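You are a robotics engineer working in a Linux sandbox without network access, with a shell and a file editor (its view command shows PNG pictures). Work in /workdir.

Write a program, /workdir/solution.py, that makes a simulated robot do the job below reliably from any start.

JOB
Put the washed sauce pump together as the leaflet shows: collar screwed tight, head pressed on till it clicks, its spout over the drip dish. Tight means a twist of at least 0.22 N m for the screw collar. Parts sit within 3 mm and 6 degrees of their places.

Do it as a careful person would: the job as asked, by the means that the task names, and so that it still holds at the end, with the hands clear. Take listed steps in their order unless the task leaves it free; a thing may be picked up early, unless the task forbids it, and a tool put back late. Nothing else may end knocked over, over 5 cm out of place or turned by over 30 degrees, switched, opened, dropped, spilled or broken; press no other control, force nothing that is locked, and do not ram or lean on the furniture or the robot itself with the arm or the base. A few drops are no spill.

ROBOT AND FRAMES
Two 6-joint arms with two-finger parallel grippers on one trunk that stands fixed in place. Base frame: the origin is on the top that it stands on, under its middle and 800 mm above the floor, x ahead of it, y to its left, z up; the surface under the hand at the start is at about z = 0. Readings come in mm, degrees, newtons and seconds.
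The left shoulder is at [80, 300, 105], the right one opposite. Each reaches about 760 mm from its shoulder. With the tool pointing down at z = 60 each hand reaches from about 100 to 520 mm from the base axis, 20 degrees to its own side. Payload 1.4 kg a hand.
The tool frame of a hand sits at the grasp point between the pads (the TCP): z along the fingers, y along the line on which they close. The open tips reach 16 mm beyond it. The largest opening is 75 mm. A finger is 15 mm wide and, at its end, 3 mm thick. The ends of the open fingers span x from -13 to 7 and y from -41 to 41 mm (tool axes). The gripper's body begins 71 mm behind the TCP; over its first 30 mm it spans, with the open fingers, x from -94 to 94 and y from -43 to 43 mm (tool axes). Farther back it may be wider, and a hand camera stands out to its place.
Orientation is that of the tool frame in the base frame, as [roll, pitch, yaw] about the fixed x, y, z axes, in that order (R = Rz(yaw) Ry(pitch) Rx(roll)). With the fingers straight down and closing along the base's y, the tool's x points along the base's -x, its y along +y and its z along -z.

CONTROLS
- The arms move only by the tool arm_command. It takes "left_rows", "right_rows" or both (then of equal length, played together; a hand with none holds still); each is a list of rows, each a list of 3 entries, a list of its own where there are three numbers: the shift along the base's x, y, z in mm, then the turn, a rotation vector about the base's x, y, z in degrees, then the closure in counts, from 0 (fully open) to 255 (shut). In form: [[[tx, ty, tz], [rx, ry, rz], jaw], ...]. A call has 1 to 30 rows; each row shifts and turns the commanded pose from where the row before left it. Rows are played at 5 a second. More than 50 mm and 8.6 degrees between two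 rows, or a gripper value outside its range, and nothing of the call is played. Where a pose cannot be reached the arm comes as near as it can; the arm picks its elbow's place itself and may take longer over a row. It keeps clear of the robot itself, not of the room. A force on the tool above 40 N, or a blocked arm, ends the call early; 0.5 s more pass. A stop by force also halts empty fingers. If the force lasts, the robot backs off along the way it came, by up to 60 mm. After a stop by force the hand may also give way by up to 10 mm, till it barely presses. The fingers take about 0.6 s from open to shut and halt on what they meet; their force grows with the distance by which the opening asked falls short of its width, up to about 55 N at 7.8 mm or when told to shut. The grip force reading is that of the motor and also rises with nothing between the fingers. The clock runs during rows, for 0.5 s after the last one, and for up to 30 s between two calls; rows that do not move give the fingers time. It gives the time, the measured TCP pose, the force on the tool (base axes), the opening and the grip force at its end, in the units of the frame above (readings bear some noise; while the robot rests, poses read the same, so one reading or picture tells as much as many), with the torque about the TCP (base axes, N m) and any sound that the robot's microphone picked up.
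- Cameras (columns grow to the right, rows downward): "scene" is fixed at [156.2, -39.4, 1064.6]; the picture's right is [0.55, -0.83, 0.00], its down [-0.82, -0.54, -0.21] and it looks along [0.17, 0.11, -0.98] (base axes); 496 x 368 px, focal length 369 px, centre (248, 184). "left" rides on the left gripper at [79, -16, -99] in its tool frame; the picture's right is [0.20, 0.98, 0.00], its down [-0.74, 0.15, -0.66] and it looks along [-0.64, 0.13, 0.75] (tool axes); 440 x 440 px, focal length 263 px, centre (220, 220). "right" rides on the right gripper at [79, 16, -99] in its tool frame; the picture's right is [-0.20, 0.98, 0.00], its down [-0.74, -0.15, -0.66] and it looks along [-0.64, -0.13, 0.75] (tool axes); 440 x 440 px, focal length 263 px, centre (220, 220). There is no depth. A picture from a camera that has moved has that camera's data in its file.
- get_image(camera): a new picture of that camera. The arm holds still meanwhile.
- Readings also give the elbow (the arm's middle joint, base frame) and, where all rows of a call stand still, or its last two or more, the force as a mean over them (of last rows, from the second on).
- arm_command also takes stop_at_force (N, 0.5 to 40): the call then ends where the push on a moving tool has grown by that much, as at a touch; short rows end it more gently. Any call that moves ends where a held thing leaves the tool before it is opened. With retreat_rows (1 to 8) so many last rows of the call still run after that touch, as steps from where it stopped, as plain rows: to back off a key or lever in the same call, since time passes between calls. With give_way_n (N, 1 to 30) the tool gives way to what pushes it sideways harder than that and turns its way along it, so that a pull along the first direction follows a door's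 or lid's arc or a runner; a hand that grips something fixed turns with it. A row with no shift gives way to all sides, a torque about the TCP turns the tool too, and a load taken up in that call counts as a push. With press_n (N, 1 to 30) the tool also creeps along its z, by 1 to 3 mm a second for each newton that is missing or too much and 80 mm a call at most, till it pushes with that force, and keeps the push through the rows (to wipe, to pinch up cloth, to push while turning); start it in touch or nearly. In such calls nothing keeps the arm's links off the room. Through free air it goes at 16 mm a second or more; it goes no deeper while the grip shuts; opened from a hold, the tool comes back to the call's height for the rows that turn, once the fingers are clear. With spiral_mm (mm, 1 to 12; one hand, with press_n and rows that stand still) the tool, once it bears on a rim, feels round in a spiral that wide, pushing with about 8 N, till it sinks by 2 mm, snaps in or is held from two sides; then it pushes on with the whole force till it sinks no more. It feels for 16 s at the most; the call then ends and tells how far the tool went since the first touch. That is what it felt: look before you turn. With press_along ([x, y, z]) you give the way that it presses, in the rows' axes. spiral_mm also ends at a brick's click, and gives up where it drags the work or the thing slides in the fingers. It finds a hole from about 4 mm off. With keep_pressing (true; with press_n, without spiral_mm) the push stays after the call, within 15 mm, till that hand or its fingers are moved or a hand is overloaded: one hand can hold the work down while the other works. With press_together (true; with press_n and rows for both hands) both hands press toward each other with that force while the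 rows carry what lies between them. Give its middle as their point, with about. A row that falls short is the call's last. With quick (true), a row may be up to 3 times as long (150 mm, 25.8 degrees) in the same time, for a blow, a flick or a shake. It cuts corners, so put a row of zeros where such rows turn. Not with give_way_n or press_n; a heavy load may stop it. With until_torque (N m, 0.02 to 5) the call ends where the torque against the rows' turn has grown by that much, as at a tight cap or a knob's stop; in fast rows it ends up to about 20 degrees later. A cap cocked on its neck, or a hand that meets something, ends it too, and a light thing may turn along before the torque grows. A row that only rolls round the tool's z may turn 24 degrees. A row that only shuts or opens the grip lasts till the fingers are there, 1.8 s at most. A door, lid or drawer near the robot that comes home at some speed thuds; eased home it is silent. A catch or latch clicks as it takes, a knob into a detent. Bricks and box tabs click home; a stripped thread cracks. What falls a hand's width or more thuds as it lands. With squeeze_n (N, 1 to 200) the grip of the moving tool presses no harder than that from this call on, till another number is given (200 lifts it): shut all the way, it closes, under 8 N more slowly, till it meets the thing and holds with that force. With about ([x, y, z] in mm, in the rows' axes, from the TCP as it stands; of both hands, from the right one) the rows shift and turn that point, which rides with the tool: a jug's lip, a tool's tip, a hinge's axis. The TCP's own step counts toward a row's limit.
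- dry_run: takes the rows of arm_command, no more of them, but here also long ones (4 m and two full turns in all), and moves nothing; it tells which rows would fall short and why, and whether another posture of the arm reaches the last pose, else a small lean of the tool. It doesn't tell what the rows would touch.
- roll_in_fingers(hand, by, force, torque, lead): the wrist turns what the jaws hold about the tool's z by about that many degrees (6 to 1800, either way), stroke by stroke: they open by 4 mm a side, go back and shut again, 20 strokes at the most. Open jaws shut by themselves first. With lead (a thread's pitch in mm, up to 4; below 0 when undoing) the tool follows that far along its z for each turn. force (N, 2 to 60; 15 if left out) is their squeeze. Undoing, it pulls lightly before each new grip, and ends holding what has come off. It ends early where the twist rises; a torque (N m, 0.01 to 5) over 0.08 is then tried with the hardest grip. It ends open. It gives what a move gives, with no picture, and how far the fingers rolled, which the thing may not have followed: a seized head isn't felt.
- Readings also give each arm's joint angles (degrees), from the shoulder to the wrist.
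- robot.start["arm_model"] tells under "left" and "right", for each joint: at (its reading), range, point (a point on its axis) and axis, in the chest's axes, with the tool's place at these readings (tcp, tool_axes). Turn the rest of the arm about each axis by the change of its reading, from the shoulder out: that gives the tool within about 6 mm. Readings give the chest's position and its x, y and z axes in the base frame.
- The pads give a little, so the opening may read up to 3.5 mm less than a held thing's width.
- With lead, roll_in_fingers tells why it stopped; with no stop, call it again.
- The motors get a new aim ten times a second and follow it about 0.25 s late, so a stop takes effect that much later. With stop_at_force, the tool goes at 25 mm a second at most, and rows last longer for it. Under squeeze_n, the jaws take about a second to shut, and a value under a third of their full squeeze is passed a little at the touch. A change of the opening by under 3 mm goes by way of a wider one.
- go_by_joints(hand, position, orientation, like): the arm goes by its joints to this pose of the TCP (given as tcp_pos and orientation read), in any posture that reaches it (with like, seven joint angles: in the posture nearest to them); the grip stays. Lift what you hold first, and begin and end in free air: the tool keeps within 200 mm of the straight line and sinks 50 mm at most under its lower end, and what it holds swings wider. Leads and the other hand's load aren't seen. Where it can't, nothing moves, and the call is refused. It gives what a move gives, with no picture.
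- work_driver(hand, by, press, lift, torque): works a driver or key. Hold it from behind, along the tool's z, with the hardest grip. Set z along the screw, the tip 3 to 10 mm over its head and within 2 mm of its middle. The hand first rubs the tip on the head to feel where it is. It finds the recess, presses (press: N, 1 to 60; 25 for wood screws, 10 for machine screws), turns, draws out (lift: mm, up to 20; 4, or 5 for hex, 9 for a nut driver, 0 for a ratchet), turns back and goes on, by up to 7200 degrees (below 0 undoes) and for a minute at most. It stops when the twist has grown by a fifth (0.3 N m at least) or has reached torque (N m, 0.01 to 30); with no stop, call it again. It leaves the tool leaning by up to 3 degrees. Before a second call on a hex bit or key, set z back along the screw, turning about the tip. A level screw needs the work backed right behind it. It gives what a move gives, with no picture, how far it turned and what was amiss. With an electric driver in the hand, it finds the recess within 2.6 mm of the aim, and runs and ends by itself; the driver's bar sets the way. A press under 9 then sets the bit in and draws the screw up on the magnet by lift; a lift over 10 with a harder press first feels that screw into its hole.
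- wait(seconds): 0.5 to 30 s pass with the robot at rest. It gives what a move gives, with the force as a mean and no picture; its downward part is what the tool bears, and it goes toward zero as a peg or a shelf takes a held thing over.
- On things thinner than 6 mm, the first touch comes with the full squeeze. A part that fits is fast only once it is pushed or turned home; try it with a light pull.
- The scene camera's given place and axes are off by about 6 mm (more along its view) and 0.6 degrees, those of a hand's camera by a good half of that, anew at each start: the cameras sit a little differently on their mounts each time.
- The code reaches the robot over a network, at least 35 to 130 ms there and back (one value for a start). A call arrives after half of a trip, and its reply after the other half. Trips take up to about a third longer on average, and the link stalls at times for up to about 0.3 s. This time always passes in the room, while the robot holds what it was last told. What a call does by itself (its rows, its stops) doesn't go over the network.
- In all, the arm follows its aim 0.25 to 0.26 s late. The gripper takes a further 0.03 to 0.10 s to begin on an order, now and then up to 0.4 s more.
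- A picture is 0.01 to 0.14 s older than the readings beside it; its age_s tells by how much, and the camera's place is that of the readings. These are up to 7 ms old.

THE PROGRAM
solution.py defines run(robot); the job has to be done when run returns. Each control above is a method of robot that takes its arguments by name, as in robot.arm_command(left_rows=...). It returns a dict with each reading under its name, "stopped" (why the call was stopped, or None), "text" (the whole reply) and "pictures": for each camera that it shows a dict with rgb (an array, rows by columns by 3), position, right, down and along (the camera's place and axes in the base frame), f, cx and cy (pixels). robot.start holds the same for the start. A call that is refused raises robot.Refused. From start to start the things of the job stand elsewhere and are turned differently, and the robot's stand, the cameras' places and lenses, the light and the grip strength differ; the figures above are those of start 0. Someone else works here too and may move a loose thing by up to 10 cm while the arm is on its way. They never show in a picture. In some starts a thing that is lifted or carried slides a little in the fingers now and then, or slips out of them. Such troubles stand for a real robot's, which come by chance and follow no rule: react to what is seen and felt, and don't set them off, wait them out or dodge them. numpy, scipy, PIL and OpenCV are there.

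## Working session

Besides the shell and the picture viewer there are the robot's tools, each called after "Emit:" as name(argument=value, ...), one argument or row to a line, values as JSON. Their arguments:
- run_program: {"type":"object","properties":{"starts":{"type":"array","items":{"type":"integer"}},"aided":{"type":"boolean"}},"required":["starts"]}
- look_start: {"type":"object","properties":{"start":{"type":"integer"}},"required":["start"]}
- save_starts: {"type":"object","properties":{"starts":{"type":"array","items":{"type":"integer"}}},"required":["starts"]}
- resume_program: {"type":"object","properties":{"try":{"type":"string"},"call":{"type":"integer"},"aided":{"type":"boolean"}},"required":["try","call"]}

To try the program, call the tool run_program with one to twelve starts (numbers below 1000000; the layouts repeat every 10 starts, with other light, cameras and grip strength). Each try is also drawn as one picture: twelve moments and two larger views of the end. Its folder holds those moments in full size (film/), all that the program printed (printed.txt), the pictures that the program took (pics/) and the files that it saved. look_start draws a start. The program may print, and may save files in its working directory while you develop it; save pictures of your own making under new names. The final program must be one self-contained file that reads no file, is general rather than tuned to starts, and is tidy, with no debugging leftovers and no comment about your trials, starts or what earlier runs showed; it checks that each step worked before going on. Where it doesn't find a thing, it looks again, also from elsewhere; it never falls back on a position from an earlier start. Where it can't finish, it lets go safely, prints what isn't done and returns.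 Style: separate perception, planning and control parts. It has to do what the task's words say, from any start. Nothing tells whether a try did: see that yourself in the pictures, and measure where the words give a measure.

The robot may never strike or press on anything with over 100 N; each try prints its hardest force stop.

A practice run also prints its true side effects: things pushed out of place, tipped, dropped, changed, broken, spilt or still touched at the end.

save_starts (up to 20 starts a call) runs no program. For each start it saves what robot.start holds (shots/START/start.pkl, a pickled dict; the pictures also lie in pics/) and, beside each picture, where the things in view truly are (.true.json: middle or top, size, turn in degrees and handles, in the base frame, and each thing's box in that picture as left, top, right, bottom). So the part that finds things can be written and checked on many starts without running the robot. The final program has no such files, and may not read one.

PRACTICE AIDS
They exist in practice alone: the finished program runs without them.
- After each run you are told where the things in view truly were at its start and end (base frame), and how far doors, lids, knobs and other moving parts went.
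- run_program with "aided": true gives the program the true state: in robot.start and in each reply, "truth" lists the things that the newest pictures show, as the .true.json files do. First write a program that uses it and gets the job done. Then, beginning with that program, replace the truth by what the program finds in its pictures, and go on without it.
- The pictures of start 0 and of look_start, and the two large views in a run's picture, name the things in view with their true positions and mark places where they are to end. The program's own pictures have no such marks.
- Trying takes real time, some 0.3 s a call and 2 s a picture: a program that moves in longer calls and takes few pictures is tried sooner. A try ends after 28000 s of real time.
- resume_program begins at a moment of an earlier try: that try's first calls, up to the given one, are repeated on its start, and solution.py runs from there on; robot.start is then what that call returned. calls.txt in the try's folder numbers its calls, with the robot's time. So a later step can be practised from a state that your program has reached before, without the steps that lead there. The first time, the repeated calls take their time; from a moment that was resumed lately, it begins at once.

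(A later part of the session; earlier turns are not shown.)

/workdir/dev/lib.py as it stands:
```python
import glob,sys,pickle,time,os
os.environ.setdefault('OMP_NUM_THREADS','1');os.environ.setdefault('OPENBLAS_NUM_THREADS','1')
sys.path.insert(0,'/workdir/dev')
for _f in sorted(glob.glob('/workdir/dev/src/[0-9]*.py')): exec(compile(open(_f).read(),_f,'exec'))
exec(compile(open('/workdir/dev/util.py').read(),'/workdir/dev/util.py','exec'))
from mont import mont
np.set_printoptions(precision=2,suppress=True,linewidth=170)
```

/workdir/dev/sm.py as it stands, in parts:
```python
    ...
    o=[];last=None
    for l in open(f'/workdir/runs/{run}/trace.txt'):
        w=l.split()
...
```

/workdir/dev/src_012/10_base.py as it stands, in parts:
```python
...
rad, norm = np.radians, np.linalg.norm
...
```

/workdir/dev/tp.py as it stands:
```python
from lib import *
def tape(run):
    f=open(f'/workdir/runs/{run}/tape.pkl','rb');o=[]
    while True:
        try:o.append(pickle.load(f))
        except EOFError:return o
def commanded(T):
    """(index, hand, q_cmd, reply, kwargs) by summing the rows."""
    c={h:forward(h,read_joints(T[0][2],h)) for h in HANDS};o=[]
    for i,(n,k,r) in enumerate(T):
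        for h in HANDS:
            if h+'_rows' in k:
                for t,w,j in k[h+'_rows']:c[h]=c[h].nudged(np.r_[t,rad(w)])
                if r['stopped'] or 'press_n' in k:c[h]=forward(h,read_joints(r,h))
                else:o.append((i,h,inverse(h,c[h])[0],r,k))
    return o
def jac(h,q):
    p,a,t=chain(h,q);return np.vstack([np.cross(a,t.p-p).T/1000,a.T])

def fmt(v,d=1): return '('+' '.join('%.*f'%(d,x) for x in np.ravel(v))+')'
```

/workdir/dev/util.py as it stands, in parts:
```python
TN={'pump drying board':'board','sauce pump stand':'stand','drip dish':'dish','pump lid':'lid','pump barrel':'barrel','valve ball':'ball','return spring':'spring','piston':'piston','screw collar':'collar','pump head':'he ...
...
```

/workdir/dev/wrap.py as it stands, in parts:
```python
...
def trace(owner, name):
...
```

View /workdir/dev/v/a.png

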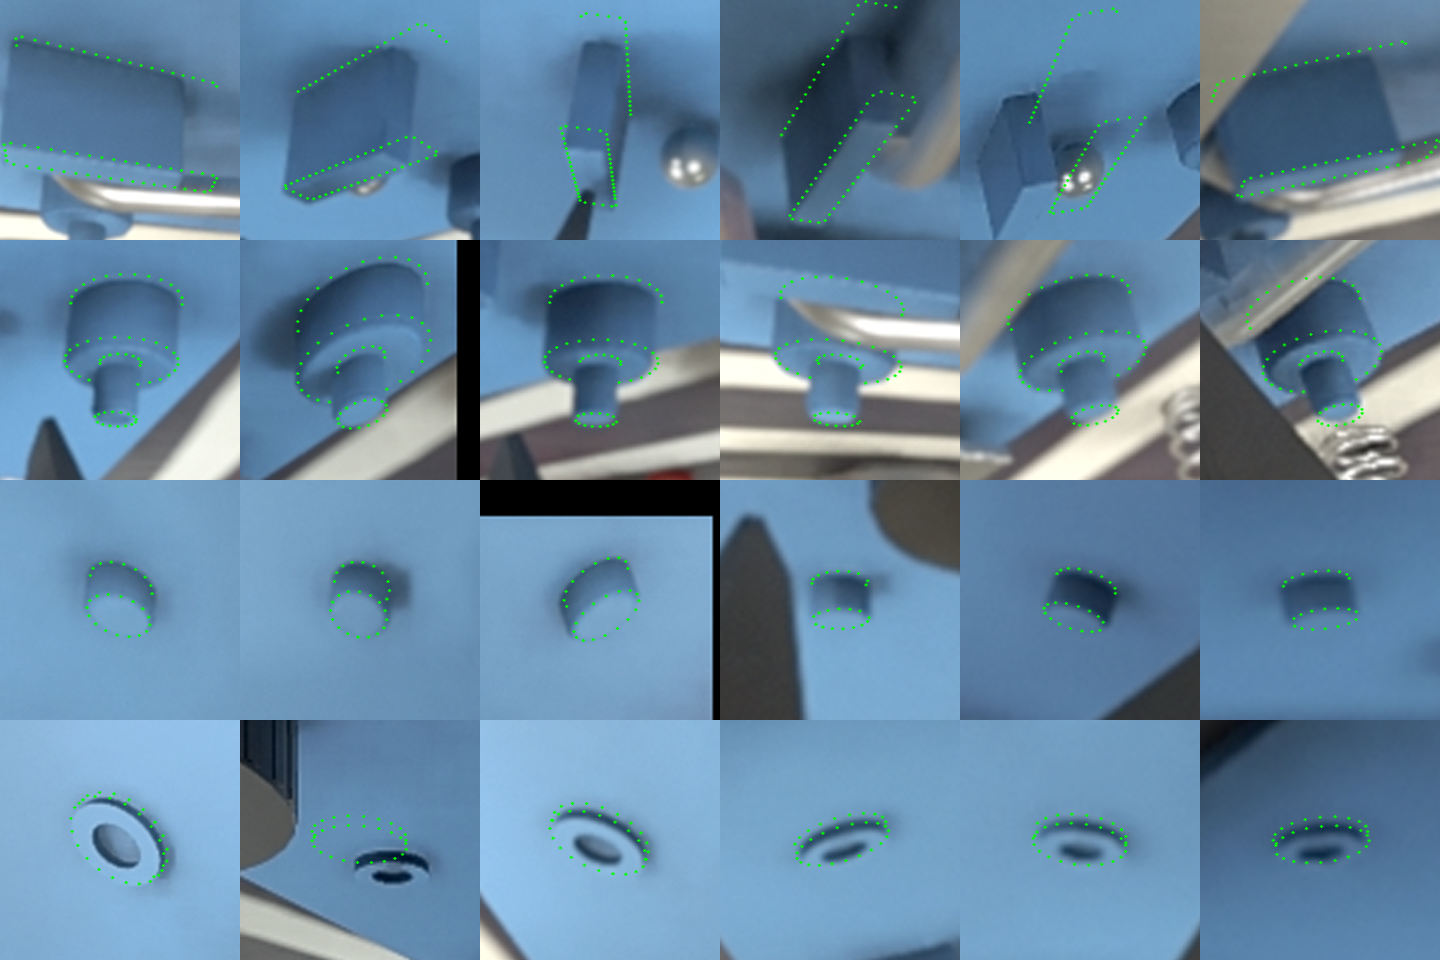

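```bash
cd /workdir/dev; cat > mv.py <<'E'
"""Jumps in the true places of things that were not in a hand."""
from tp import *
import re
for run in sys.argv[1:]:
    T=tape(run);last={};o=[];busy={}
    L=[l.split() for l in open(f'/workdir/runs/{run}/trace.txt')]
    takes=[(int(w[0]),w[3]) for w in L if len(w)>3 and w[2]=='lift']
    for n,(name,k,r) in enumerate(T):
        for x in r.get('truth',[]):
            m=TN.get(x['name'],x['name'])
            if m in last and 'centre' in x:
                d=norm(np.subtract(x['centre'],last[m][1]['centre']))
                if d>6 and not any(t==m and a<=n for a,t in takes): o.append('%s %d-%d %s>%s y%d>%d t%d'%(m,last[m][0],n,fmt(last[m][1]['centre'],0),fmt(x['centre'],0),last[m][1].get('yaw',0),x.get('yaw',0),x.get('tilt',0)))
            last[m]=n,x
    print(run[4:],'; '.join(o))
E
python3 mv.py 012_start3{0,1,2,4,5,6,8,9} 010_start2{3,7,8,9}
```

```text
start30 bun bottom 0-0 (421 -317 28)>(318 -318 28) y0>0 t0; tomato slice 0-0 (445 -430 22)>(310 -444 22) y0>0 t0; bun bottom 0-1 (318 -318 28)>(421 -317 28) y0>0 t0; bun bottom 1-1 (421 -317 28)>(318 -318 28) y0>0 t0; tomato slice 0-1 (310 -444 22)>(445 -430 22) y0>0 t0; tomato slice 1-1 (445 -430 22)>(310 -444 22) y0>0 t0; lettuce leaf 1-1 (337 -546 21)>(338 -551 25) y0>0 t0; lettuce leaf 1-2 (338 -551 25)>(337 -546 21) y0>0 t0; lettuce leaf 2-2 (337 -546 21)>(338 -551 25) y0>0 t0; bun bottom 2-2 (318 -318 28)>(421 -317 28) y0>0 t0; tomato slice 2-2 (310 -444 22)>(445 -430 22) y0>0 t0; tomato slice 2-3 (445 -430 22)>(310 -444 22) y0>0 t0; bun bottom 2-3 (421 -317 28)>(318 -318 28) y0>0 t0; lettuce leaf 2-3 (338 -551 25)>(337 -546 21) y0>0 t0; lettuce leaf 3-3 (337 -546 21)>(338 -551 25) y0>0 t0; bun bottom 3-3 (318 -318 28)>(421 -317 28) y0>0 t0; tomato slice 3-3 (310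 -444 22)>(445 -430 22) y0>0 t0; tomato slice 3-4 (445 -430 22)>(310 -444 22) y0>0 t0; bun bottom 3-4 (421 -317 28)>(318 -318 28) y0>0 t0; lettuce leaf 3-4 (338 -551 25)>(337 -546 21) y0>0 t0; lettuce leaf 4-4 (337 -546 21)>(338 -551 25) y0>0 t0; bun bottom 4-4 (318 -318 28)>(421 -317 28) y0>0 t0; tomato slice 4-4 (310 -444 22)>(445 -430 22) y0>0 t0; tomato slice 4-5 (445 -430 22)>(310 -444 22) y0>0 t0; bun bottom 4-5 (421 -317 28)>(318 -318 28) y0>0 t0; lettuce leaf 4-5 (338 -551 25)>(337 -546 21) y0>0 t0; lettuce leaf 5-5 (337 -546 21)>(338 -551 25) y0>0 t0; bun bottom 5-5 (318 -318 28)>(421 -317 28) y0>0 t0; tomato slice 5-5 (310 -444 22)>(445 -430 22) y0>0 t0; tomato slice 5-6 (445 -430 22)>(310 -444 22) y0>0 t0; bun bottom 5-6 (421 -317 28)>(318 -318 28) y0>0 t0; lettuce leaf 5-6 (338 -551 25)>(337 -546 21) y0>0 t0; lettuce leaf 6-6 (337 -546 21)>(338 -551 25) y0>0 t0; lettuce leaf 6-7 (338 -551 25)>(337 -546 21) y0>0 t0; lettuce leaf 13-13 (337 -546 21)>(338 -551 25) y0>0 t0; bun bottom 13-13 (318 -318 28)>(421 -317 28) y0>0 t0; tomato slice 13-13 (310 -444 22)>(445 -430 22) y0>0 t0; tomato slice 13-14 (445 -430 22)>(310 -444 22) y0>0 t0; bun bottom 13-14 (421 -317 28)>(318 -318 28) y0>0 t0; lettuce leaf 13-14 (338 -551 25)>(337 -546 21) y0>0 t0; lettuce leaf 14-14 (337 -546 21)>(338 -551 25) y0>0 t0; bun bottom 14-14 (318 -318 28)>(421 -317 28) y0>0 t0; bun bottom 14-15 (421 -317 28)>(318 -318 28) y0>0 t0; lettuce leaf 14-17 (338 -551 25)>(337 -546 21) y0>0 t0; lettuce leaf 24-24 (337 -546 21)>(338 -551 25) y0>0 t0; bun bottom 24-24 (318 -318 28)>(421 -317 28) y0>0 t0; bun bottom 24-25 (421 -317 28)>(318 -318 28) y0>0 t0; bun bottom 25-25 (318 -318 28)>(421 -317 28) y0>0 t0; tomato slice 24-25 (310 -444 22)>(445 -430 22) y0>0 t0; tomato slice 25-25 (445 -430 22)>(310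 -444 22) y0>0 t0; bun bottom 25-26 (421 -317 28)>(318 -318 28) y0>0 t0; bun bottom 26-26 (318 -318 28)>(421 -317 28) y0>0 t0; tomato slice 25-26 (310 -444 22)>(445 -430 22) y0>0 t0; tomato slice 26-26 (445 -430 22)>(310 -444 22) y0>0 t0; bun bottom 27-27 (421 -317 28)>(318 -318 28) y0>0 t0; tomato slice 26-27 (310 -444 22)>(445 -430 22) y0>0 t0; tomato slice 27-27 (445 -430 22)>(310 -444 22) y0>0 t0; bun bottom 27-28 (318 -318 28)>(421 -317 28) y0>0 t0; bun bottom 28-28 (421 -317 28)>(318 -318 28) y0>0 t0; tomato slice 27-28 (310 -444 22)>(445 -430 22) y0>0 t0; tomato slice 28-28 (445 -430 22)>(310 -444 22) y0>0 t0; bun bottom 28-29 (318 -318 28)>(421 -317 28) y0>0 t0; bun bottom 29-29 (421 -317 28)>(318 -318 28) y0>0 t0; bun bottom 29-30 (318 -318 28)>(421 -317 28) y0>0 t0; bun bottom 30-30 (421 -317 28)>(318 -318 28) y0>0 t0; bun bottom 31-31 (318 -318 28)>(421 -317 28) y0>0 t0; bun bottom 31-32 (421 -317 28)>(318 -318 28) y0>0 t0; bun bottom 32-32 (318 -318 28)>(421 -317 28) y0>0 t0; bun bottom 32-35 (421 -317 28)>(318 -318 28) y0>0 t0; bun bottom 35-35 (318 -318 28)>(421 -317 28) y0>0 t0; bun bottom 35-36 (421 -317 28)>(318 -318 28) y0>0 t0; bun bottom 36-36 (318 -318 28)>(421 -317 28) y0>0 t0; bun bottom 36-37 (421 -317 28)>(318 -318 28) y0>0 t0; bun bottom 37-37 (318 -318 28)>(421 -317 28) y0>0 t0; tomato slice 37-37 (310 -444 22)>(445 -430 22) y0>0 t0; bun bottom 37-38 (421 -317 28)>(318 -318 28) y0>0 t0; bun bottom 38-38 (318 -318 28)>(421 -317 28) y0>0 t0; tomato slice 37-38 (445 -430 22)>(310 -444 22) y0>0 t0; tomato slice 38-38 (310 -444 22)>(445 -430 22) y0>0 t0; bun bottom 39-39 (421 -317 28)>(318 -318 28) y0>0 t0; bun bottom 39-40 (318 -318 28)>(421 -317 28) y0>0 t0; bun bottom 40-40 (421 -317 28)>(318 -318 28) y0>0 t0; bun bottom 40-41 (318 -318 28)>(421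 -317 28) y0>0 t0; bun bottom 41-41 (421 -317 28)>(318 -318 28) y0>0 t0; bun bottom 41-42 (318 -318 28)>(421 -317 28) y0>0 t0; bun bottom 42-42 (421 -317 28)>(318 -318 28) y0>0 t0; tomato slice 38-43 (445 -430 22)>(310 -444 22) y0>0 t0; lettuce leaf 24-43 (338 -551 25)>(337 -546 21) y0>0 t0; lettuce leaf 43-43 (337 -546 21)>(338 -551 25) y0>0 t0; bun bottom 43-43 (318 -318 28)>(421 -317 28) y0>0 t0; bun bottom 43-44 (421 -317 28)>(318 -318 28) y0>0 t0; lettuce leaf 43-44 (338 -551 25)>(337 -546 21) y0>0 t0; bun bottom 53-53 (318 -318 28)>(421 -317 28) y0>0 t0; lettuce leaf 53-53 (337 -546 21)>(338 -551 25) y0>0 t0; bun bottom 53-54 (421 -317 28)>(318 -318 28) y0>0 t0; bun bottom 54-54 (318 -318 28)>(421 -317 28) y0>0 t0; lettuce leaf 53-54 (338 -551 25)>(337 -546 21) y0>0 t0; lettuce leaf 54-54 (337 -546 21)>(338 -551 25) y0>0 t0; bun bottom 54-55 (421 -317 28)>(318 -318 28) y0>0 t0; bun bottom 55-55 (318 -318 28)>(421 -317 28) y0>0 t0; lettuce leaf 54-55 (338 -551 25)>(337 -546 21) y0>0 t0; lettuce leaf 55-55 (337 -546 21)>(338 -551 25) y0>0 t0; bun bottom 55-56 (421 -317 28)>(318 -318 28) y0>0 t0; bun bottom 56-56 (318 -318 28)>(421 -317 28) y0>0 t0; lettuce leaf 55-56 (338 -551 25)>(337 -546 21) y0>0 t0; lettuce leaf 56-56 (337 -546 21)>(338 -551 25) y0>0 t0; bun bottom 56-57 (421 -317 28)>(318 -318 28) y0>0 t0; bun bottom 57-57 (318 -318 28)>(421 -317 28) y0>0 t0; lettuce leaf 56-57 (338 -551 25)>(337 -546 21) y0>0 t0; lettuce leaf 57-57 (337 -546 21)>(338 -551 25) y0>0 t0; bun bottom 57-58 (421 -317 28)>(318 -318 28) y0>0 t0; bun bottom 58-58 (318 -318 28)>(421 -317 28) y0>0 t0; lettuce leaf 57-58 (338 -551 25)>(337 -546 21) y0>0 t0; lettuce leaf 58-58 (337 -546 21)>(338 -551 25) y0>0 t0; bun bottom 58-59 (421 -317 28)>(318 -318 28) y0>0 t0; bun bottom 59-59 (318 -318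 28)>(421 -317 28) y0>0 t0; lettuce leaf 58-59 (338 -551 25)>(337 -546 21) y0>0 t0; lettuce leaf 59-59 (337 -546 21)>(338 -551 25) y0>0 t0; bun bottom 59-60 (421 -317 28)>(318 -318 28) y0>0 t0; bun bottom 60-60 (318 -318 28)>(421 -317 28) y0>0 t0; lettuce leaf 59-60 (338 -551 25)>(337 -546 21) y0>0 t0; lettuce leaf 60-60 (337 -546 21)>(338 -551 25) y0>0 t0; bun bottom 60-61 (421 -317 28)>(318 -318 28) y0>0 t0; bun bottom 61-61 (318 -318 28)>(421 -317 28) y0>0 t0; lettuce leaf 60-61 (338 -551 25)>(337 -546 21) y0>0 t0; lettuce leaf 61-61 (337 -546 21)>(338 -551 25) y0>0 t0; bun bottom 61-62 (421 -317 28)>(318 -318 28) y0>0 t0; bun bottom 62-62 (318 -318 28)>(421 -317 28) y0>0 t0; lettuce leaf 61-62 (338 -551 25)>(337 -546 21) y0>0 t0; lettuce leaf 62-62 (337 -546 21)>(338 -551 25) y0>0 t0; bun bottom 62-63 (421 -317 28)>(318 -318 28) y0>0 t0; bun bottom 63-63 (318 -318 28)>(421 -317 28) y0>0 t0; lettuce leaf 62-63 (338 -551 25)>(337 -546 21) y0>0 t0; lettuce leaf 63-63 (337 -546 21)>(338 -551 25) y0>0 t0; bun bottom 63-64 (421 -317 28)>(318 -318 28) y0>0 t0; bun bottom 64-64 (318 -318 28)>(421 -317 28) y0>0 t0; lettuce leaf 63-64 (338 -551 25)>(337 -546 21) y0>0 t0; lettuce leaf 64-64 (337 -546 21)>(338 -551 25) y0>0 t0; bun bottom 64-65 (421 -317 28)>(318 -318 28) y0>0 t0; bun bottom 65-65 (318 -318 28)>(421 -317 28) y0>0 t0; lettuce leaf 64-65 (338 -551 25)>(337 -546 21) y0>0 t0; lettuce leaf 65-65 (337 -546 21)>(338 -551 25) y0>0 t0; bun bottom 65-66 (421 -317 28)>(318 -318 28) y0>0 t0; bun bottom 66-66 (318 -318 28)>(421 -317 28) y0>0 t0; lettuce leaf 65-66 (338 -551 25)>(337 -546 21) y0>0 t0; lettuce leaf 66-66 (337 -546 21)>(338 -551 25) y0>0 t0; bun bottom 66-67 (421 -317 28)>(318 -318 28) y0>0 t0; bun bottom 67-67 (318 -318 28)>(421 -317 28) y0>0 t0; lettuce leaf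 66-67 (338 -551 25)>(337 -546 21) y0>0 t0; lettuce leaf 67-67 (337 -546 21)>(338 -551 25) y0>0 t0; bun bottom 67-68 (421 -317 28)>(318 -318 28) y0>0 t0; bun bottom 68-68 (318 -318 28)>(421 -317 28) y0>0 t0; lettuce leaf 67-68 (338 -551 25)>(337 -546 21) y0>0 t0; lettuce leaf 68-68 (337 -546 21)>(338 -551 25) y0>0 t0; bun bottom 68-69 (421 -317 28)>(318 -318 28) y0>0 t0; bun bottom 69-69 (318 -318 28)>(421 -317 28) y0>0 t0; lettuce leaf 68-69 (338 -551 25)>(337 -546 21) y0>0 t0; lettuce leaf 69-69 (337 -546 21)>(338 -551 25) y0>0 t0; bun bottom 69-70 (421 -317 28)>(318 -318 28) y0>0 t0; bun bottom 70-70 (318 -318 28)>(421 -317 28) y0>0 t0; lettuce leaf 69-70 (338 -551 25)>(337 -546 21) y0>0 t0; lettuce leaf 70-70 (337 -546 21)>(338 -551 25) y0>0 t0; bun bottom 70-71 (421 -317 28)>(318 -318 28) y0>0 t0; bun bottom 80-80 (318 -318 28)>(421 -317 28) y0>0 t0; lettuce leaf 70-80 (338 -551 25)>(337 -546 21) y0>0 t0; lettuce leaf 80-80 (337 -546 21)>(338 -551 25) y0>0 t0; bun bottom 80-81 (421 -317 28)>(318 -318 28) y0>0 t0; bun bottom 81-81 (318 -318 28)>(421 -317 28) y0>0 t0; tomato slice 81-81 (310 -444 22)>(445 -430 22) y0>0 t0; bun bottom 81-82 (421 -317 28)>(318 -318 28) y0>0 t0; bun bottom 82-82 (318 -318 28)>(421 -317 28) y0>0 t0; tomato slice 81-82 (445 -430 22)>(310 -444 22) y0>0 t0; tomato slice 82-82 (310 -444 22)>(445 -430 22) y0>0 t0; bun bottom 82-83 (421 -317 28)>(318 -318 28) y0>0 t0; bun bottom 83-83 (318 -318 28)>(421 -317 28) y0>0 t0; tomato slice 82-83 (445 -430 22)>(310 -444 22) y0>0 t0; tomato slice 83-83 (310 -444 22)>(445 -430 22) y0>0 t0; bun bottom 83-84 (421 -317 28)>(318 -318 28) y0>0 t0; bun bottom 84-84 (318 -318 28)>(421 -317 28) y0>0 t0; tomato slice 83-84 (445 -430 22)>(310 -444 22) y0>0 t0; tomato slice 84-84 (310 -444 22)>(445 -430 22) y0>0 t0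; bun bottom 84-85 (421 -317 28)>(318 -318 28) y0>0 t0; bun bottom 85-85 (318 -318 28)>(421 -317 28) y0>0 t0; tomato slice 84-85 (445 -430 22)>(310 -444 22) y0>0 t0; tomato slice 85-85 (310 -444 22)>(445 -430 22) y0>0 t0; bun bottom 85-86 (421 -317 28)>(318 -318 28) y0>0 t0; bun bottom 86-86 (318 -318 28)>(421 -317 28) y0>0 t0; tomato slice 85-86 (445 -430 22)>(310 -444 22) y0>0 t0; tomato slice 86-86 (310 -444 22)>(445 -430 22) y0>0 t0; bun bottom 86-87 (421 -317 28)>(318 -318 28) y0>0 t0; bun bottom 87-87 (318 -318 28)>(421 -317 28) y0>0 t0; tomato slice 86-87 (445 -430 22)>(310 -444 22) y0>0 t0; tomato slice 87-87 (310 -444 22)>(445 -430 22) y0>0 t0; bun bottom 87-88 (421 -317 28)>(318 -318 28) y0>0 t0; bun bottom 88-88 (318 -318 28)>(421 -317 28) y0>0 t0; tomato slice 87-88 (445 -430 22)>(310 -444 22) y0>0 t0; tomato slice 88-88 (310 -444 22)>(445 -430 22) y0>0 t0; bun bottom 88-89 (421 -317 28)>(318 -318 28) y0>0 t0; bun bottom 89-89 (318 -318 28)>(421 -317 28) y0>0 t0; tomato slice 88-89 (445 -430 22)>(310 -444 22) y0>0 t0; tomato slice 89-89 (310 -444 22)>(445 -430 22) y0>0 t0; bun bottom 89-90 (421 -317 28)>(318 -318 28) y0>0 t0; bun bottom 90-90 (318 -318 28)>(421 -317 28) y0>0 t0; tomato slice 89-90 (445 -430 22)>(310 -444 22) y0>0 t0; tomato slice 90-90 (310 -444 22)>(445 -430 22) y0>0 t0; bun bottom 90-91 (421 -317 28)>(318 -318 28) y0>0 t0; bun bottom 91-91 (318 -318 28)>(421 -317 28) y0>0 t0; tomato slice 90-91 (445 -430 22)>(310 -444 22) y0>0 t0; tomato slice 91-91 (310 -444 22)>(445 -430 22) y0>0 t0; bun bottom 91-92 (421 -317 28)>(318 -318 28) y0>0 t0; bun bottom 92-92 (318 -318 28)>(421 -317 28) y0>0 t0; tomato slice 92-92 (445 -430 22)>(310 -444 22) y0>0 t0; bun bottom 92-93 (421 -317 28)>(318 -318 28) y0>0 t0; bun bottom 93-93 (318 -318 28)>(421 -317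 28) y0>0 t0; tomato slice 92-93 (310 -444 22)>(445 -430 22) y0>0 t0; tomato slice 93-93 (445 -430 22)>(310 -444 22) y0>0 t0; bun bottom 93-94 (421 -317 28)>(318 -318 28) y0>0 t0; bun bottom 94-94 (318 -318 28)>(421 -317 28) y0>0 t0; tomato slice 93-94 (310 -444 22)>(445 -430 22) y0>0 t0; tomato slice 94-94 (445 -430 22)>(310 -444 22) y0>0 t0; bun bottom 94-95 (421 -317 28)>(318 -318 28) y0>0 t0; bun bottom 95-95 (318 -318 28)>(421 -317 28) y0>0 t0; tomato slice 95-95 (310 -444 22)>(445 -430 22) y0>0 t0; bun bottom 96-96 (421 -317 28)>(318 -318 28) y0>0 t0; bun bottom 96-97 (318 -318 28)>(421 -317 28) y0>0 t0; bun bottom 97-97 (421 -317 28)>(318 -318 28) y0>0 t0; bun bottom 97-98 (318 -318 28)>(421 -317 28) y0>0 t0; bun bottom 98-98 (421 -317 28)>(318 -318 28) y0>0 t0; bun bottom 98-99 (318 -318 28)>(421 -317 28) y0>0 t0; bun bottom 99-99 (421 -317 28)>(318 -318 28) y0>0 t0; bun bottom 99-100 (318 -318 28)>(421 -317 28) y0>0 t0; bun bottom 100-100 (421 -317 28)>(318 -318 28) y0>0 t0; bun bottom 100-101 (318 -318 28)>(421 -317 28) y0>0 t0; bun bottom 101-101 (421 -317 28)>(318 -318 28) y0>0 t0; bun bottom 101-102 (318 -318 28)>(421 -317 28) y0>0 t0; bun bottom 102-102 (421 -317 28)>(318 -318 28) y0>0 t0; bun bottom 102-103 (318 -318 28)>(421 -317 28) y0>0 t0; bun bottom 103-103 (421 -317 28)>(318 -318 28) y0>0 t0; bun bottom 103-104 (318 -318 28)>(421 -317 28) y0>0 t0; bun bottom 104-104 (421 -317 28)>(318 -318 28) y0>0 t0; bun bottom 105-105 (318 -318 28)>(421 -317 28) y0>0 t0; tomato slice 104-105 (445 -430 22)>(310 -444 22) y0>0 t0; tomato slice 105-105 (310 -444 22)>(445 -430 22) y0>0 t0; bun bottom 105-106 (421 -317 28)>(318 -318 28) y0>0 t0; bun bottom 106-106 (318 -318 28)>(421 -317 28) y0>0 t0; tomato slice 105-106 (445 -430 22)>(310 -444 22) y0>0 t0; tomato slice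 106-106 (310 -444 22)>(445 -430 22) y0>0 t0; bun bottom 106-107 (421 -317 28)>(318 -318 28) y0>0 t0; bun bottom 107-107 (318 -318 28)>(421 -317 28) y0>0 t0; tomato slice 106-107 (445 -430 22)>(310 -444 22) y0>0 t0; tomato slice 107-107 (310 -444 22)>(445 -430 22) y0>0 t0; bun bottom 107-108 (421 -317 28)>(318 -318 28) y0>0 t0; bun bottom 108-108 (318 -318 28)>(421 -317 28) y0>0 t0; tomato slice 107-108 (445 -430 22)>(310 -444 22) y0>0 t0; tomato slice 108-108 (310 -444 22)>(445 -430 22) y0>0 t0; bun bottom 108-109 (421 -317 28)>(318 -318 28) y0>0 t0; bun bottom 109-109 (318 -318 28)>(421 -317 28) y0>0 t0; tomato slice 108-109 (445 -430 22)>(310 -444 22) y0>0 t0; tomato slice 109-109 (310 -444 22)>(445 -430 22) y0>0 t0; bun bottom 109-110 (421 -317 28)>(318 -318 28) y0>0 t0; bun bottom 110-110 (318 -318 28)>(421 -317 28) y0>0 t0; tomato slice 109-110 (445 -430 22)>(310 -444 22) y0>0 t0; tomato slice 110-110 (310 -444 22)>(445 -430 22) y0>0 t0; bun bottom 110-111 (421 -317 28)>(318 -318 28) y0>0 t0; bun bottom 111-111 (318 -318 28)>(421 -317 28) y0>0 t0; tomato slice 110-111 (445 -430 22)>(310 -444 22) y0>0 t0; tomato slice 111-111 (310 -444 22)>(445 -430 22) y0>0 t0; bun bottom 111-112 (421 -317 28)>(318 -318 28) y0>0 t0; bun bottom 112-112 (318 -318 28)>(421 -317 28) y0>0 t0; tomato slice 111-112 (445 -430 22)>(310 -444 22) y0>0 t0; tomato slice 112-112 (310 -444 22)>(445 -430 22) y0>0 t0; lettuce leaf 80-112 (338 -551 25)>(337 -546 21) y0>0 t0; bun bottom 112-113 (421 -317 28)>(318 ...
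< truncated lines 1-12 >
... t0; bun bottom 439-439 (321 -367 28)>(218 -368 28) y0>0 t0; tomato slice 438-439 (210 -494 22)>(345 -480 22) y0>0 t0; tomato slice 439-439 (345 -480 22)>(210 -494 22) y0>0 t0; bun bottom 439-440 (218 -368 28)>(321 -367 28) y0>0 t0; bun bottom 440-440 (321 -367 28)>(218 -368 28) y0>0 t0; tomato slice 439-440 (210 -494 22)>(345 -480 22) y0>0 t0; tomato slice 440-440 (345 -480 22)>(210 -494 22) y0>0 t0; bun bottom 440-441 (218 -368 28)>(321 -367 28) y0>0 t0; bun bottom 441-441 (321 -367 28)>(218 -368 28) y0>0 t0; tomato slice 440-441 (210 -494 22)>(345 -480 22) y0>0 t0; tomato slice 441-441 (345 -480 22)>(210 -494 22) y0>0 t0; bun bottom 441-442 (218 -368 28)>(321 -367 28) y0>0 t0; bun bottom 442-442 (321 -367 28)>(218 -368 28) y0>0 t0; tomato slice 441-442 (210 -494 22)>(345 -480 22) y0>0 t0; tomato slice 442-442 (345 -480 22)>(210 -494 22) y0>0 t0; bun bottom 442-443 (218 -368 28)>(321 -367 28) y0>0 t0; bun bottom 443-443 (321 -367 28)>(218 -368 28) y0>0 t0; tomato slice 442-443 (210 -494 22)>(345 -480 22) y0>0 t0; tomato slice 443-443 (345 -480 22)>(210 -494 22) y0>0 t0; bun bottom 443-444 (218 -368 28)>(321 -367 28) y0>0 t0; bun bottom 444-444 (321 -367 28)>(218 -368 28) y0>0 t0; tomato slice 443-444 (210 -494 22)>(345 -480 22) y0>0 t0; tomato slice 444-444 (345 -480 22)>(210 -494 22) y0>0 t0; bun bottom 444-445 (218 -368 28)>(321 -367 28) y0>0 t0; bun bottom 445-445 (321 -367 28)>(218 -368 28) y0>0 t0; tomato slice 444-445 (210 -494 22)>(345 -480 22) y0>0 t0; tomato slice 445-445 (345 -480 22)>(210 -494 22) y0>0 t0; bun bottom 445-446 (218 -368 28)>(321 -367 28) y0>0 t0; bun bottom 446-446 (321 -367 28)>(218 -368 28) y0>0 t0; tomato slice 445-446 (210 -494 22)>(345 -480 22) y0>0 t0; tomato slice 446-446 (345 -480 22)>(210 -494 22) y0>0 t0;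 bun bottom 446-447 (218 -368 28)>(321 -367 28) y0>0 t0; bun bottom 447-447 (321 -367 28)>(218 -368 28) y0>0 t0; tomato slice 446-447 (210 -494 22)>(345 -480 22) y0>0 t0; tomato slice 447-447 (345 -480 22)>(210 -494 22) y0>0 t0; bun bottom 447-448 (218 -368 28)>(321 -367 28) y0>0 t0; bun bottom 448-448 (321 -367 28)>(218 -368 28) y0>0 t0; tomato slice 447-448 (210 -494 22)>(345 -480 22) y0>0 t0; tomato slice 448-448 (345 -480 22)>(210 -494 22) y0>0 t0; bun bottom 448-449 (218 -368 28)>(321 -367 28) y0>0 t0; bun bottom 449-449 (321 -367 28)>(218 -368 28) y0>0 t0; tomato slice 448-449 (210 -494 22)>(345 -480 22) y0>0 t0; tomato slice 449-449 (345 -480 22)>(210 -494 22) y0>0 t0; bun bottom 449-450 (218 -368 28)>(321 -367 28) y0>0 t0; bun bottom 450-450 (321 -367 28)>(218 -368 28) y0>0 t0; tomato slice 449-450 (210 -494 22)>(345 -480 22) y0>0 t0; tomato slice 450-450 (345 -480 22)>(210 -494 22) y0>0 t0; bun bottom 450-451 (218 -368 28)>(321 -367 28) y0>0 t0; bun bottom 451-451 (321 -367 28)>(218 -368 28) y0>0 t0; tomato slice 450-451 (210 -494 22)>(345 -480 22) y0>0 t0; tomato slice 451-451 (345 -480 22)>(210 -494 22) y0>0 t0; bun bottom 451-452 (218 -368 28)>(321 -367 28) y0>0 t0; bun bottom 452-452 (321 -367 28)>(218 -368 28) y0>0 t0; tomato slice 451-452 (210 -494 22)>(345 -480 22) y0>0 t0; tomato slice 452-452 (345 -480 22)>(210 -494 22) y0>0 t0; bun bottom 452-453 (218 -368 28)>(321 -367 28) y0>0 t0; bun bottom 453-453 (321 -367 28)>(218 -368 28) y0>0 t0; tomato slice 452-453 (210 -494 22)>(345 -480 22) y0>0 t0; tomato slice 453-453 (345 -480 22)>(210 -494 22) y0>0 t0; bun bottom 453-454 (218 -368 28)>(321 -367 28) y0>0 t0; bun bottom 454-454 (321 -367 28)>(218 -368 28) y0>0 t0; tomato slice 453-454 (210 -494 22)>(345 -480 22) y0>0 t0; tomato slice 454-454 (345 -480 22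)>(210 -494 22) y0>0 t0; bun bottom 454-455 (218 -368 28)>(321 -367 28) y0>0 t0; bun bottom 455-455 (321 -367 28)>(218 -368 28) y0>0 t0; tomato slice 454-455 (210 -494 22)>(345 -480 22) y0>0 t0; tomato slice 455-455 (345 -480 22)>(210 -494 22) y0>0 t0; bun bottom 455-456 (218 -368 28)>(321 -367 28) y0>0 t0; bun bottom 456-456 (321 -367 28)>(218 -368 28) y0>0 t0; tomato slice 455-456 (210 -494 22)>(345 -480 22) y0>0 t0; tomato slice 456-456 (345 -480 22)>(210 -494 22) y0>0 t0; bun bottom 456-457 (218 -368 28)>(321 -367 28) y0>0 t0; bun bottom 457-457 (321 -367 28)>(218 -368 28) y0>0 t0; tomato slice 456-457 (210 -494 22)>(345 -480 22) y0>0 t0; tomato slice 457-457 (345 -480 22)>(210 -494 22) y0>0 t0; bun bottom 457-458 (218 -368 28)>(321 -367 28) y0>0 t0; bun bottom 458-458 (321 -367 28)>(218 -368 28) y0>0 t0; tomato slice 457-458 (210 -494 22)>(345 -480 22) y0>0 t0; tomato slice 458-458 (345 -480 22)>(210 -494 22) y0>0 t0; bun bottom 459-459 (218 -368 28)>(321 -367 28) y0>0 t0; tomato slice 458-459 (210 -494 22)>(345 -480 22) y0>0 t0; tomato slice 459-459 (345 -480 22)>(210 -494 22) y0>0 t0; bun bottom 460-460 (321 -367 28)>(218 -368 28) y0>0 t0; tomato slice 459-460 (210 -494 22)>(345 -480 22) y0>0 t0; tomato slice 460-460 (345 -480 22)>(210 -494 22) y0>0 t0; bun bottom 460-461 (218 -368 28)>(321 -367 28) y0>0 t0; bun bottom 461-461 (321 -367 28)>(218 -368 28) y0>0 t0; tomato slice 460-461 (210 -494 22)>(345 -480 22) y0>0 t0; tomato slice 461-461 (345 -480 22)>(210 -494 22) y0>0 t0; bun bottom 461-462 (218 -368 28)>(321 -367 28) y0>0 t0; bun bottom 462-462 (321 -367 28)>(218 -368 28) y0>0 t0; tomato slice 461-462 (210 -494 22)>(345 -480 22) y0>0 t0; tomato slice 462-462 (345 -480 22)>(210 -494 22) y0>0 t0; bun bottom 462-463 (218 -368 28)>(321 -367 28) y0>0 t0; bun bottom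 463-463 (321 -367 28)>(218 -368 28) y0>0 t0; tomato slice 462-463 (210 -494 22)>(345 -480 22) y0>0 t0; tomato slice 463-463 (345 -480 22)>(210 -494 22) y0>0 t0; bun bottom 463-464 (218 -368 28)>(321 -367 28) y0>0 t0; bun bottom 464-464 (321 -367 28)>(218 -368 28) y0>0 t0; tomato slice 463-464 (210 -494 22)>(345 -480 22) y0>0 t0; tomato slice 464-464 (345 -480 22)>(210 -494 22) y0>0 t0; bun bottom 464-465 (218 -368 28)>(321 -367 28) y0>0 t0; bun bottom 465-465 (321 -367 28)>(218 -368 28) y0>0 t0; tomato slice 464-465 (210 -494 22)>(345 -480 22) y0>0 t0; tomato slice 465-465 (345 -480 22)>(210 -494 22) y0>0 t0; bun bottom 465-466 (218 -368 28)>(321 -367 28) y0>0 t0; bun bottom 466-466 (321 -367 28)>(218 -368 28) y0>0 t0; tomato slice 465-466 (210 -494 22)>(345 -480 22) y0>0 t0; tomato slice 466-466 (345 -480 22)>(210 -494 22) y0>0 t0; bun bottom 466-467 (218 -368 28)>(321 -367 28) y0>0 t0; bun bottom 467-467 (321 -367 28)>(218 -368 28) y0>0 t0; tomato slice 466-467 (210 -494 22)>(345 -480 22) y0>0 t0; tomato slice 467-467 (345 -480 22)>(210 -494 22) y0>0 t0; bun bottom 467-468 (218 -368 28)>(321 -367 28) y0>0 t0; bun bottom 468-468 (321 -367 28)>(218 -368 28) y0>0 t0; tomato slice 467-468 (210 -494 22)>(345 -480 22) y0>0 t0; tomato slice 468-468 (345 -480 22)>(210 -494 22) y0>0 t0; bun bottom 468-469 (218 -368 28)>(321 -367 28) y0>0 t0; bun bottom 469-469 (321 -367 28)>(218 -368 28) y0>0 t0; tomato slice 468-469 (210 -494 22)>(345 -480 22) y0>0 t0; tomato slice 469-469 (345 -480 22)>(210 -494 22) y0>0 t0; bun bottom 469-470 (218 -368 28)>(321 -367 28) y0>0 t0; bun bottom 470-470 (321 -367 28)>(218 -368 28) y0>0 t0; tomato slice 469-470 (210 -494 22)>(345 -480 22) y0>0 t0; tomato slice 470-470 (345 -480 22)>(210 -494 22) y0>0 t0; bun bottom 470-471 (218 -368 28)>(321 -367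 28) y0>0 t0; bun bottom 471-471 (321 -367 28)>(218 -368 28) y0>0 t0; tomato slice 470-471 (210 -494 22)>(345 -480 22) y0>0 t0; tomato slice 471-471 (345 -480 22)>(210 -494 22) y0>0 t0; bun bottom 471-472 (218 -368 28)>(321 -367 28) y0>0 t0; bun bottom 472-472 (321 -367 28)>(218 -368 28) y0>0 t0; tomato slice 471-472 (210 -494 22)>(345 -480 22) y0>0 t0; tomato slice 472-472 (345 -480 22)>(210 -494 22) y0>0 t0; bun bottom 472-473 (218 -368 28)>(321 -367 28) y0>0 t0; bun bottom 473-473 (321 -367 28)>(218 -368 28) y0>0 t0; tomato slice 472-473 (210 -494 22)>(345 -480 22) y0>0 t0; tomato slice 473-473 (345 -480 22)>(210 -494 22) y0>0 t0; bun bottom 473-474 (218 -368 28)>(321 -367 28) y0>0 t0; bun bottom 474-474 (321 -367 28)>(218 -368 28) y0>0 t0; tomato slice 473-474 (210 -494 22)>(345 -480 22) y0>0 t0; tomato slice 474-474 (345 -480 22)>(210 -494 22) y0>0 t0; bun bottom 474-475 (218 -368 28)>(321 -367 28) y0>0 t0; bun bottom 475-475 (321 -367 28)>(218 -368 28) y0>0 t0; tomato slice 474-475 (210 -494 22)>(345 -480 22) y0>0 t0; tomato slice 475-475 (345 -480 22)>(210 -494 22) y0>0 t0; bun bottom 475-476 (218 -368 28)>(321 -367 28) y0>0 t0; bun bottom 476-476 (321 -367 28)>(218 -368 28) y0>0 t0; tomato slice 475-476 (210 -494 22)>(345 -480 22) y0>0 t0; tomato slice 476-476 (345 -480 22)>(210 -494 22) y0>0 t0; bun bottom 476-477 (218 -368 28)>(321 -367 28) y0>0 t0; bun bottom 477-477 (321 -367 28)>(218 -368 28) y0>0 t0; tomato slice 476-477 (210 -494 22)>(345 -480 22) y0>0 t0; tomato slice 477-477 (345 -480 22)>(210 -494 22) y0>0 t0; bun bottom 477-478 (218 -368 28)>(321 -367 28) y0>0 t0; bun bottom 478-478 (321 -367 28)>(218 -368 28) y0>0 t0; tomato slice 477-478 (210 -494 22)>(345 -480 22) y0>0 t0; tomato slice 478-478 (345 -480 22)>(210 -494 22) y0>0 t0; bun bottom 478-479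 (218 -368 28)>(321 -367 28) y0>0 t0; bun bottom 479-479 (321 -367 28)>(218 -368 28) y0>0 t0; tomato slice 478-479 (210 -494 22)>(345 -480 22) y0>0 t0; tomato slice 479-479 (345 -480 22)>(210 -494 22) y0>0 t0; bun bottom 480-480 (218 -368 28)>(321 -367 28) y0>0 t0; tomato slice 479-480 (210 -494 22)>(345 -480 22) y0>0 t0; tomato slice 480-480 (345 -480 22)>(210 -494 22) y0>0 t0; bun bottom 481-481 (321 -367 28)>(218 -368 28) y0>0 t0; tomato slice 480-481 (210 -494 22)>(345 -480 22) y0>0 t0; tomato slice 481-481 (345 -480 22)>(210 -494 22) y0>0 t0; bun bottom 481-482 (218 -368 28)>(321 -367 28) y0>0 t0; bun bottom 482-482 (321 -367 28)>(218 -368 28) y0>0 t0; tomato slice 481-482 (210 -494 22)>(345 -480 22) y0>0 t0; tomato slice 482-482 (345 -480 22)>(210 -494 22) y0>0 t0; bun bottom 482-483 (218 -368 28)>(321 -367 28) y0>0 t0; bun bottom 483-483 (321 -367 28)>(218 -368 28) y0>0 t0; tomato slice 482-483 (210 -494 22)>(345 -480 22) y0>0 t0; tomato slice 483-483 (345 -480 22)>(210 -494 22) y0>0 t0; bun bottom 483-484 (218 -368 28)>(321 -367 28) y0>0 t0; bun bottom 484-484 (321 -367 28)>(218 -368 28) y0>0 t0; tomato slice 483-484 (210 -494 22)>(345 -480 22) y0>0 t0; tomato slice 484-484 (345 -480 22)>(210 -494 22) y0>0 t0; bun bottom 484-485 (218 -368 28)>(321 -367 28) y0>0 t0; bun bottom 485-485 (321 -367 28)>(218 -368 28) y0>0 t0; tomato slice 484-485 (210 -494 22)>(345 -480 22) y0>0 t0; tomato slice 485-485 (345 -480 22)>(210 -494 22) y0>0 t0; bun bottom 485-486 (218 -368 28)>(321 -367 28) y0>0 t0; bun bottom 486-486 (321 -367 28)>(218 -368 28) y0>0 t0; tomato slice 485-486 (210 -494 22)>(345 -480 22) y0>0 t0; tomato slice 486-486 (345 -480 22)>(210 -494 22) y0>0 t0; bun bottom 486-487 (218 -368 28)>(321 -367 28) y0>0 t0; bun bottom 487-487 (321 -367 28)>(218 -368 28) y0>0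 t0; tomato slice 486-487 (210 -494 22)>(345 -480 22) y0>0 t0; tomato slice 487-487 (345 -480 22)>(210 -494 22) y0>0 t0; bun bottom 487-488 (218 -368 28)>(321 -367 28) y0>0 t0; bun bottom 488-488 (321 -367 28)>(218 -368 28) y0>0 t0; tomato slice 487-488 (210 -494 22)>(345 -480 22) y0>0 t0; tomato slice 488-488 (345 -480 22)>(210 -494 22) y0>0 t0; bun bottom 488-489 (218 -368 28)>(321 -367 28) y0>0 t0; bun bottom 489-489 (321 -367 28)>(218 -368 28) y0>0 t0; tomato slice 488-489 (210 -494 22)>(345 -480 22) y0>0 t0; tomato slice 489-489 (345 -480 22)>(210 -494 22) y0>0 t0; bun bottom 489-490 (218 -368 28)>(321 -367 28) y0>0 t0; bun bottom 490-490 (321 -367 28)>(218 -368 28) y0>0 t0; tomato slice 489-490 (210 -494 22)>(345 -480 22) y0>0 t0; tomato slice 490-490 (345 -480 22)>(210 -494 22) y0>0 t0; bun bottom 490-491 (218 -368 28)>(321 -367 28) y0>0 t0; bun bottom 491-491 (321 -367 28)>(218 -368 28) y0>0 t0; tomato slice 490-491 (210 -494 22)>(345 -480 22) y0>0 t0; tomato slice 491-491 (345 -480 22)>(210 -494 22) y0>0 t0; bun bottom 491-492 (218 -368 28)>(321 -367 28) y0>0 t0; bun bottom 492-492 (321 -367 28)>(218 -368 28) y0>0 t0; tomato slice 491-492 (210 -494 22)>(345 -480 22) y0>0 t0; tomato slice 492-492 (345 -480 22)>(210 -494 22) y0>0 t0; bun bottom 492-493 (218 -368 28)>(321 -367 28) y0>0 t0; bun bottom 493-493 (321 -367 28)>(218 -368 28) y0>0 t0; tomato slice 492-493 (210 -494 22)>(345 -480 22) y0>0 t0; tomato slice 493-493 (345 -480 22)>(210 -494 22) y0>0 t0; bun bottom 493-494 (218 -368 28)>(321 -367 28) y0>0 t0; bun bottom 494-494 (321 -367 28)>(218 -368 28) y0>0 t0; tomato slice 493-494 (210 -494 22)>(345 -480 22) y0>0 t0; tomato slice 494-494 (345 -480 22)>(210 -494 22) y0>0 t0; bun bottom 494-495 (218 -368 28)>(321 -367 28) y0>0 t0; bun bottom 495-495 (321 -367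 28)>(218 -368 28) y0>0 t0; tomato slice 494-495 (210 -494 22)>(345 -480 22) y0>0 t0; tomato slice 495-495 (345 -480 22)>(210 -494 22) y0>0 t0; bun bottom 495-496 (218 -368 28)>(321 -367 28) y0>0 t0; bun bottom 496-496 (321 -367 28)>(218 -368 28) y0>0 t0; tomato slice 495-496 (210 -494 22)>(345 -480 22) y0>0 t0; tomato slice 496-496 (345 -480 22)>(210 -494 22) y0>0 t0; bun bottom 496-497 (218 -368 28)>(321 -367 28) y0>0 t0; bun bottom 497-497 (321 -367 28)>(218 -368 28) y0>0 t0; tomato slice 496-497 (210 -494 22)>(345 -480 22) y0>0 t0; tomato slice 497-497 (345 -480 22)>(210 -494 22) y0>0 t0; bun bottom 497-498 (218 -368 28)>(321 -367 28) y0>0 t0; bun bottom 498-498 (321 -367 28)>(218 -368 28) y0>0 t0; tomato slice 497-498 (210 -494 22)>(345 -480 22) y0>0 t0; tomato slice 498-498 (345 -480 22)>(210 -494 22) y0>0 t0; bun bottom 498-499 (218 -368 28)>(321 -367 28) y0>0 t0; bun bottom 499-499 (321 -367 28)>(218 -368 28) y0>0 t0; tomato slice 498-499 (210 -494 22)>(345 -480 22) y0>0 t0; tomato slice 499-499 (345 -480 22)>(210 -494 22) y0>0 t0; bun bottom 499-500 (218 -368 28)>(321 -367 28) y0>0 t0; bun bottom 500-500 (321 -367 28)>(218 -368 28) y0>0 t0; tomato slice 499-500 (210 -494 22)>(345 -480 22) y0>0 t0; tomato slice 500-500 (345 -480 22)>(210 -494 22) y0>0 t0; bun bottom 500-501 (218 -368 28)>(321 -367 28) y0>0 t0; bun bottom 501-501 (321 -367 28)>(218 -368 28) y0>0 t0; tomato slice 500-501 (210 -494 22)>(345 -480 22) y0>0 t0; tomato slice 501-501 (345 -480 22)>(210 -494 22) y0>0 t0; bun bottom 501-502 (218 -368 28)>(321 -367 28) y0>0 t0; bun bottom 502-502 (321 -367 28)>(218 -368 28) y0>0 t0; tomato slice 501-502 (210 -494 22)>(345 -480 22) y0>0 t0; tomato slice 502-502 (345 -480 22)>(210 -494 22) y0>0 t0; bun bottom 502-503 (218 -368 28)>(321 -367 28) y0>0 t0; bun bottom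 503-503 (321 -367 28)>(218 -368 28) y0>0 t0; tomato slice 502-503 (210 -494 22)>(345 -480 22) y0>0 t0; tomato slice 503-503 (345 -480 22)>(210 -494 22) y0>0 t0; bun bottom 503-504 (218 -368 28)>(321 -367 28) y0>0 t0; bun bottom 504-504 (321 -367 28)>(218 -368 28) y0>0 t0; tomato slice 503-504 (210 -494 22)>(345 -480 22) y0>0 t0; tomato slice 504-504 (345 -480 22)>(210 -494 22) y0>0 t0; bun bottom 504-505 (218 -368 28)>(321 -367 28) y0>0 t0; bun bottom 505-505 (321 -367 28)>(218 -368 28) y0>0 t0; tomato slice 504-505 (210 -494 22)>(345 -480 22) y0>0 t0; tomato slice 505-505 (345 -480 22)>(210 -494 22) y0>0 t0
```

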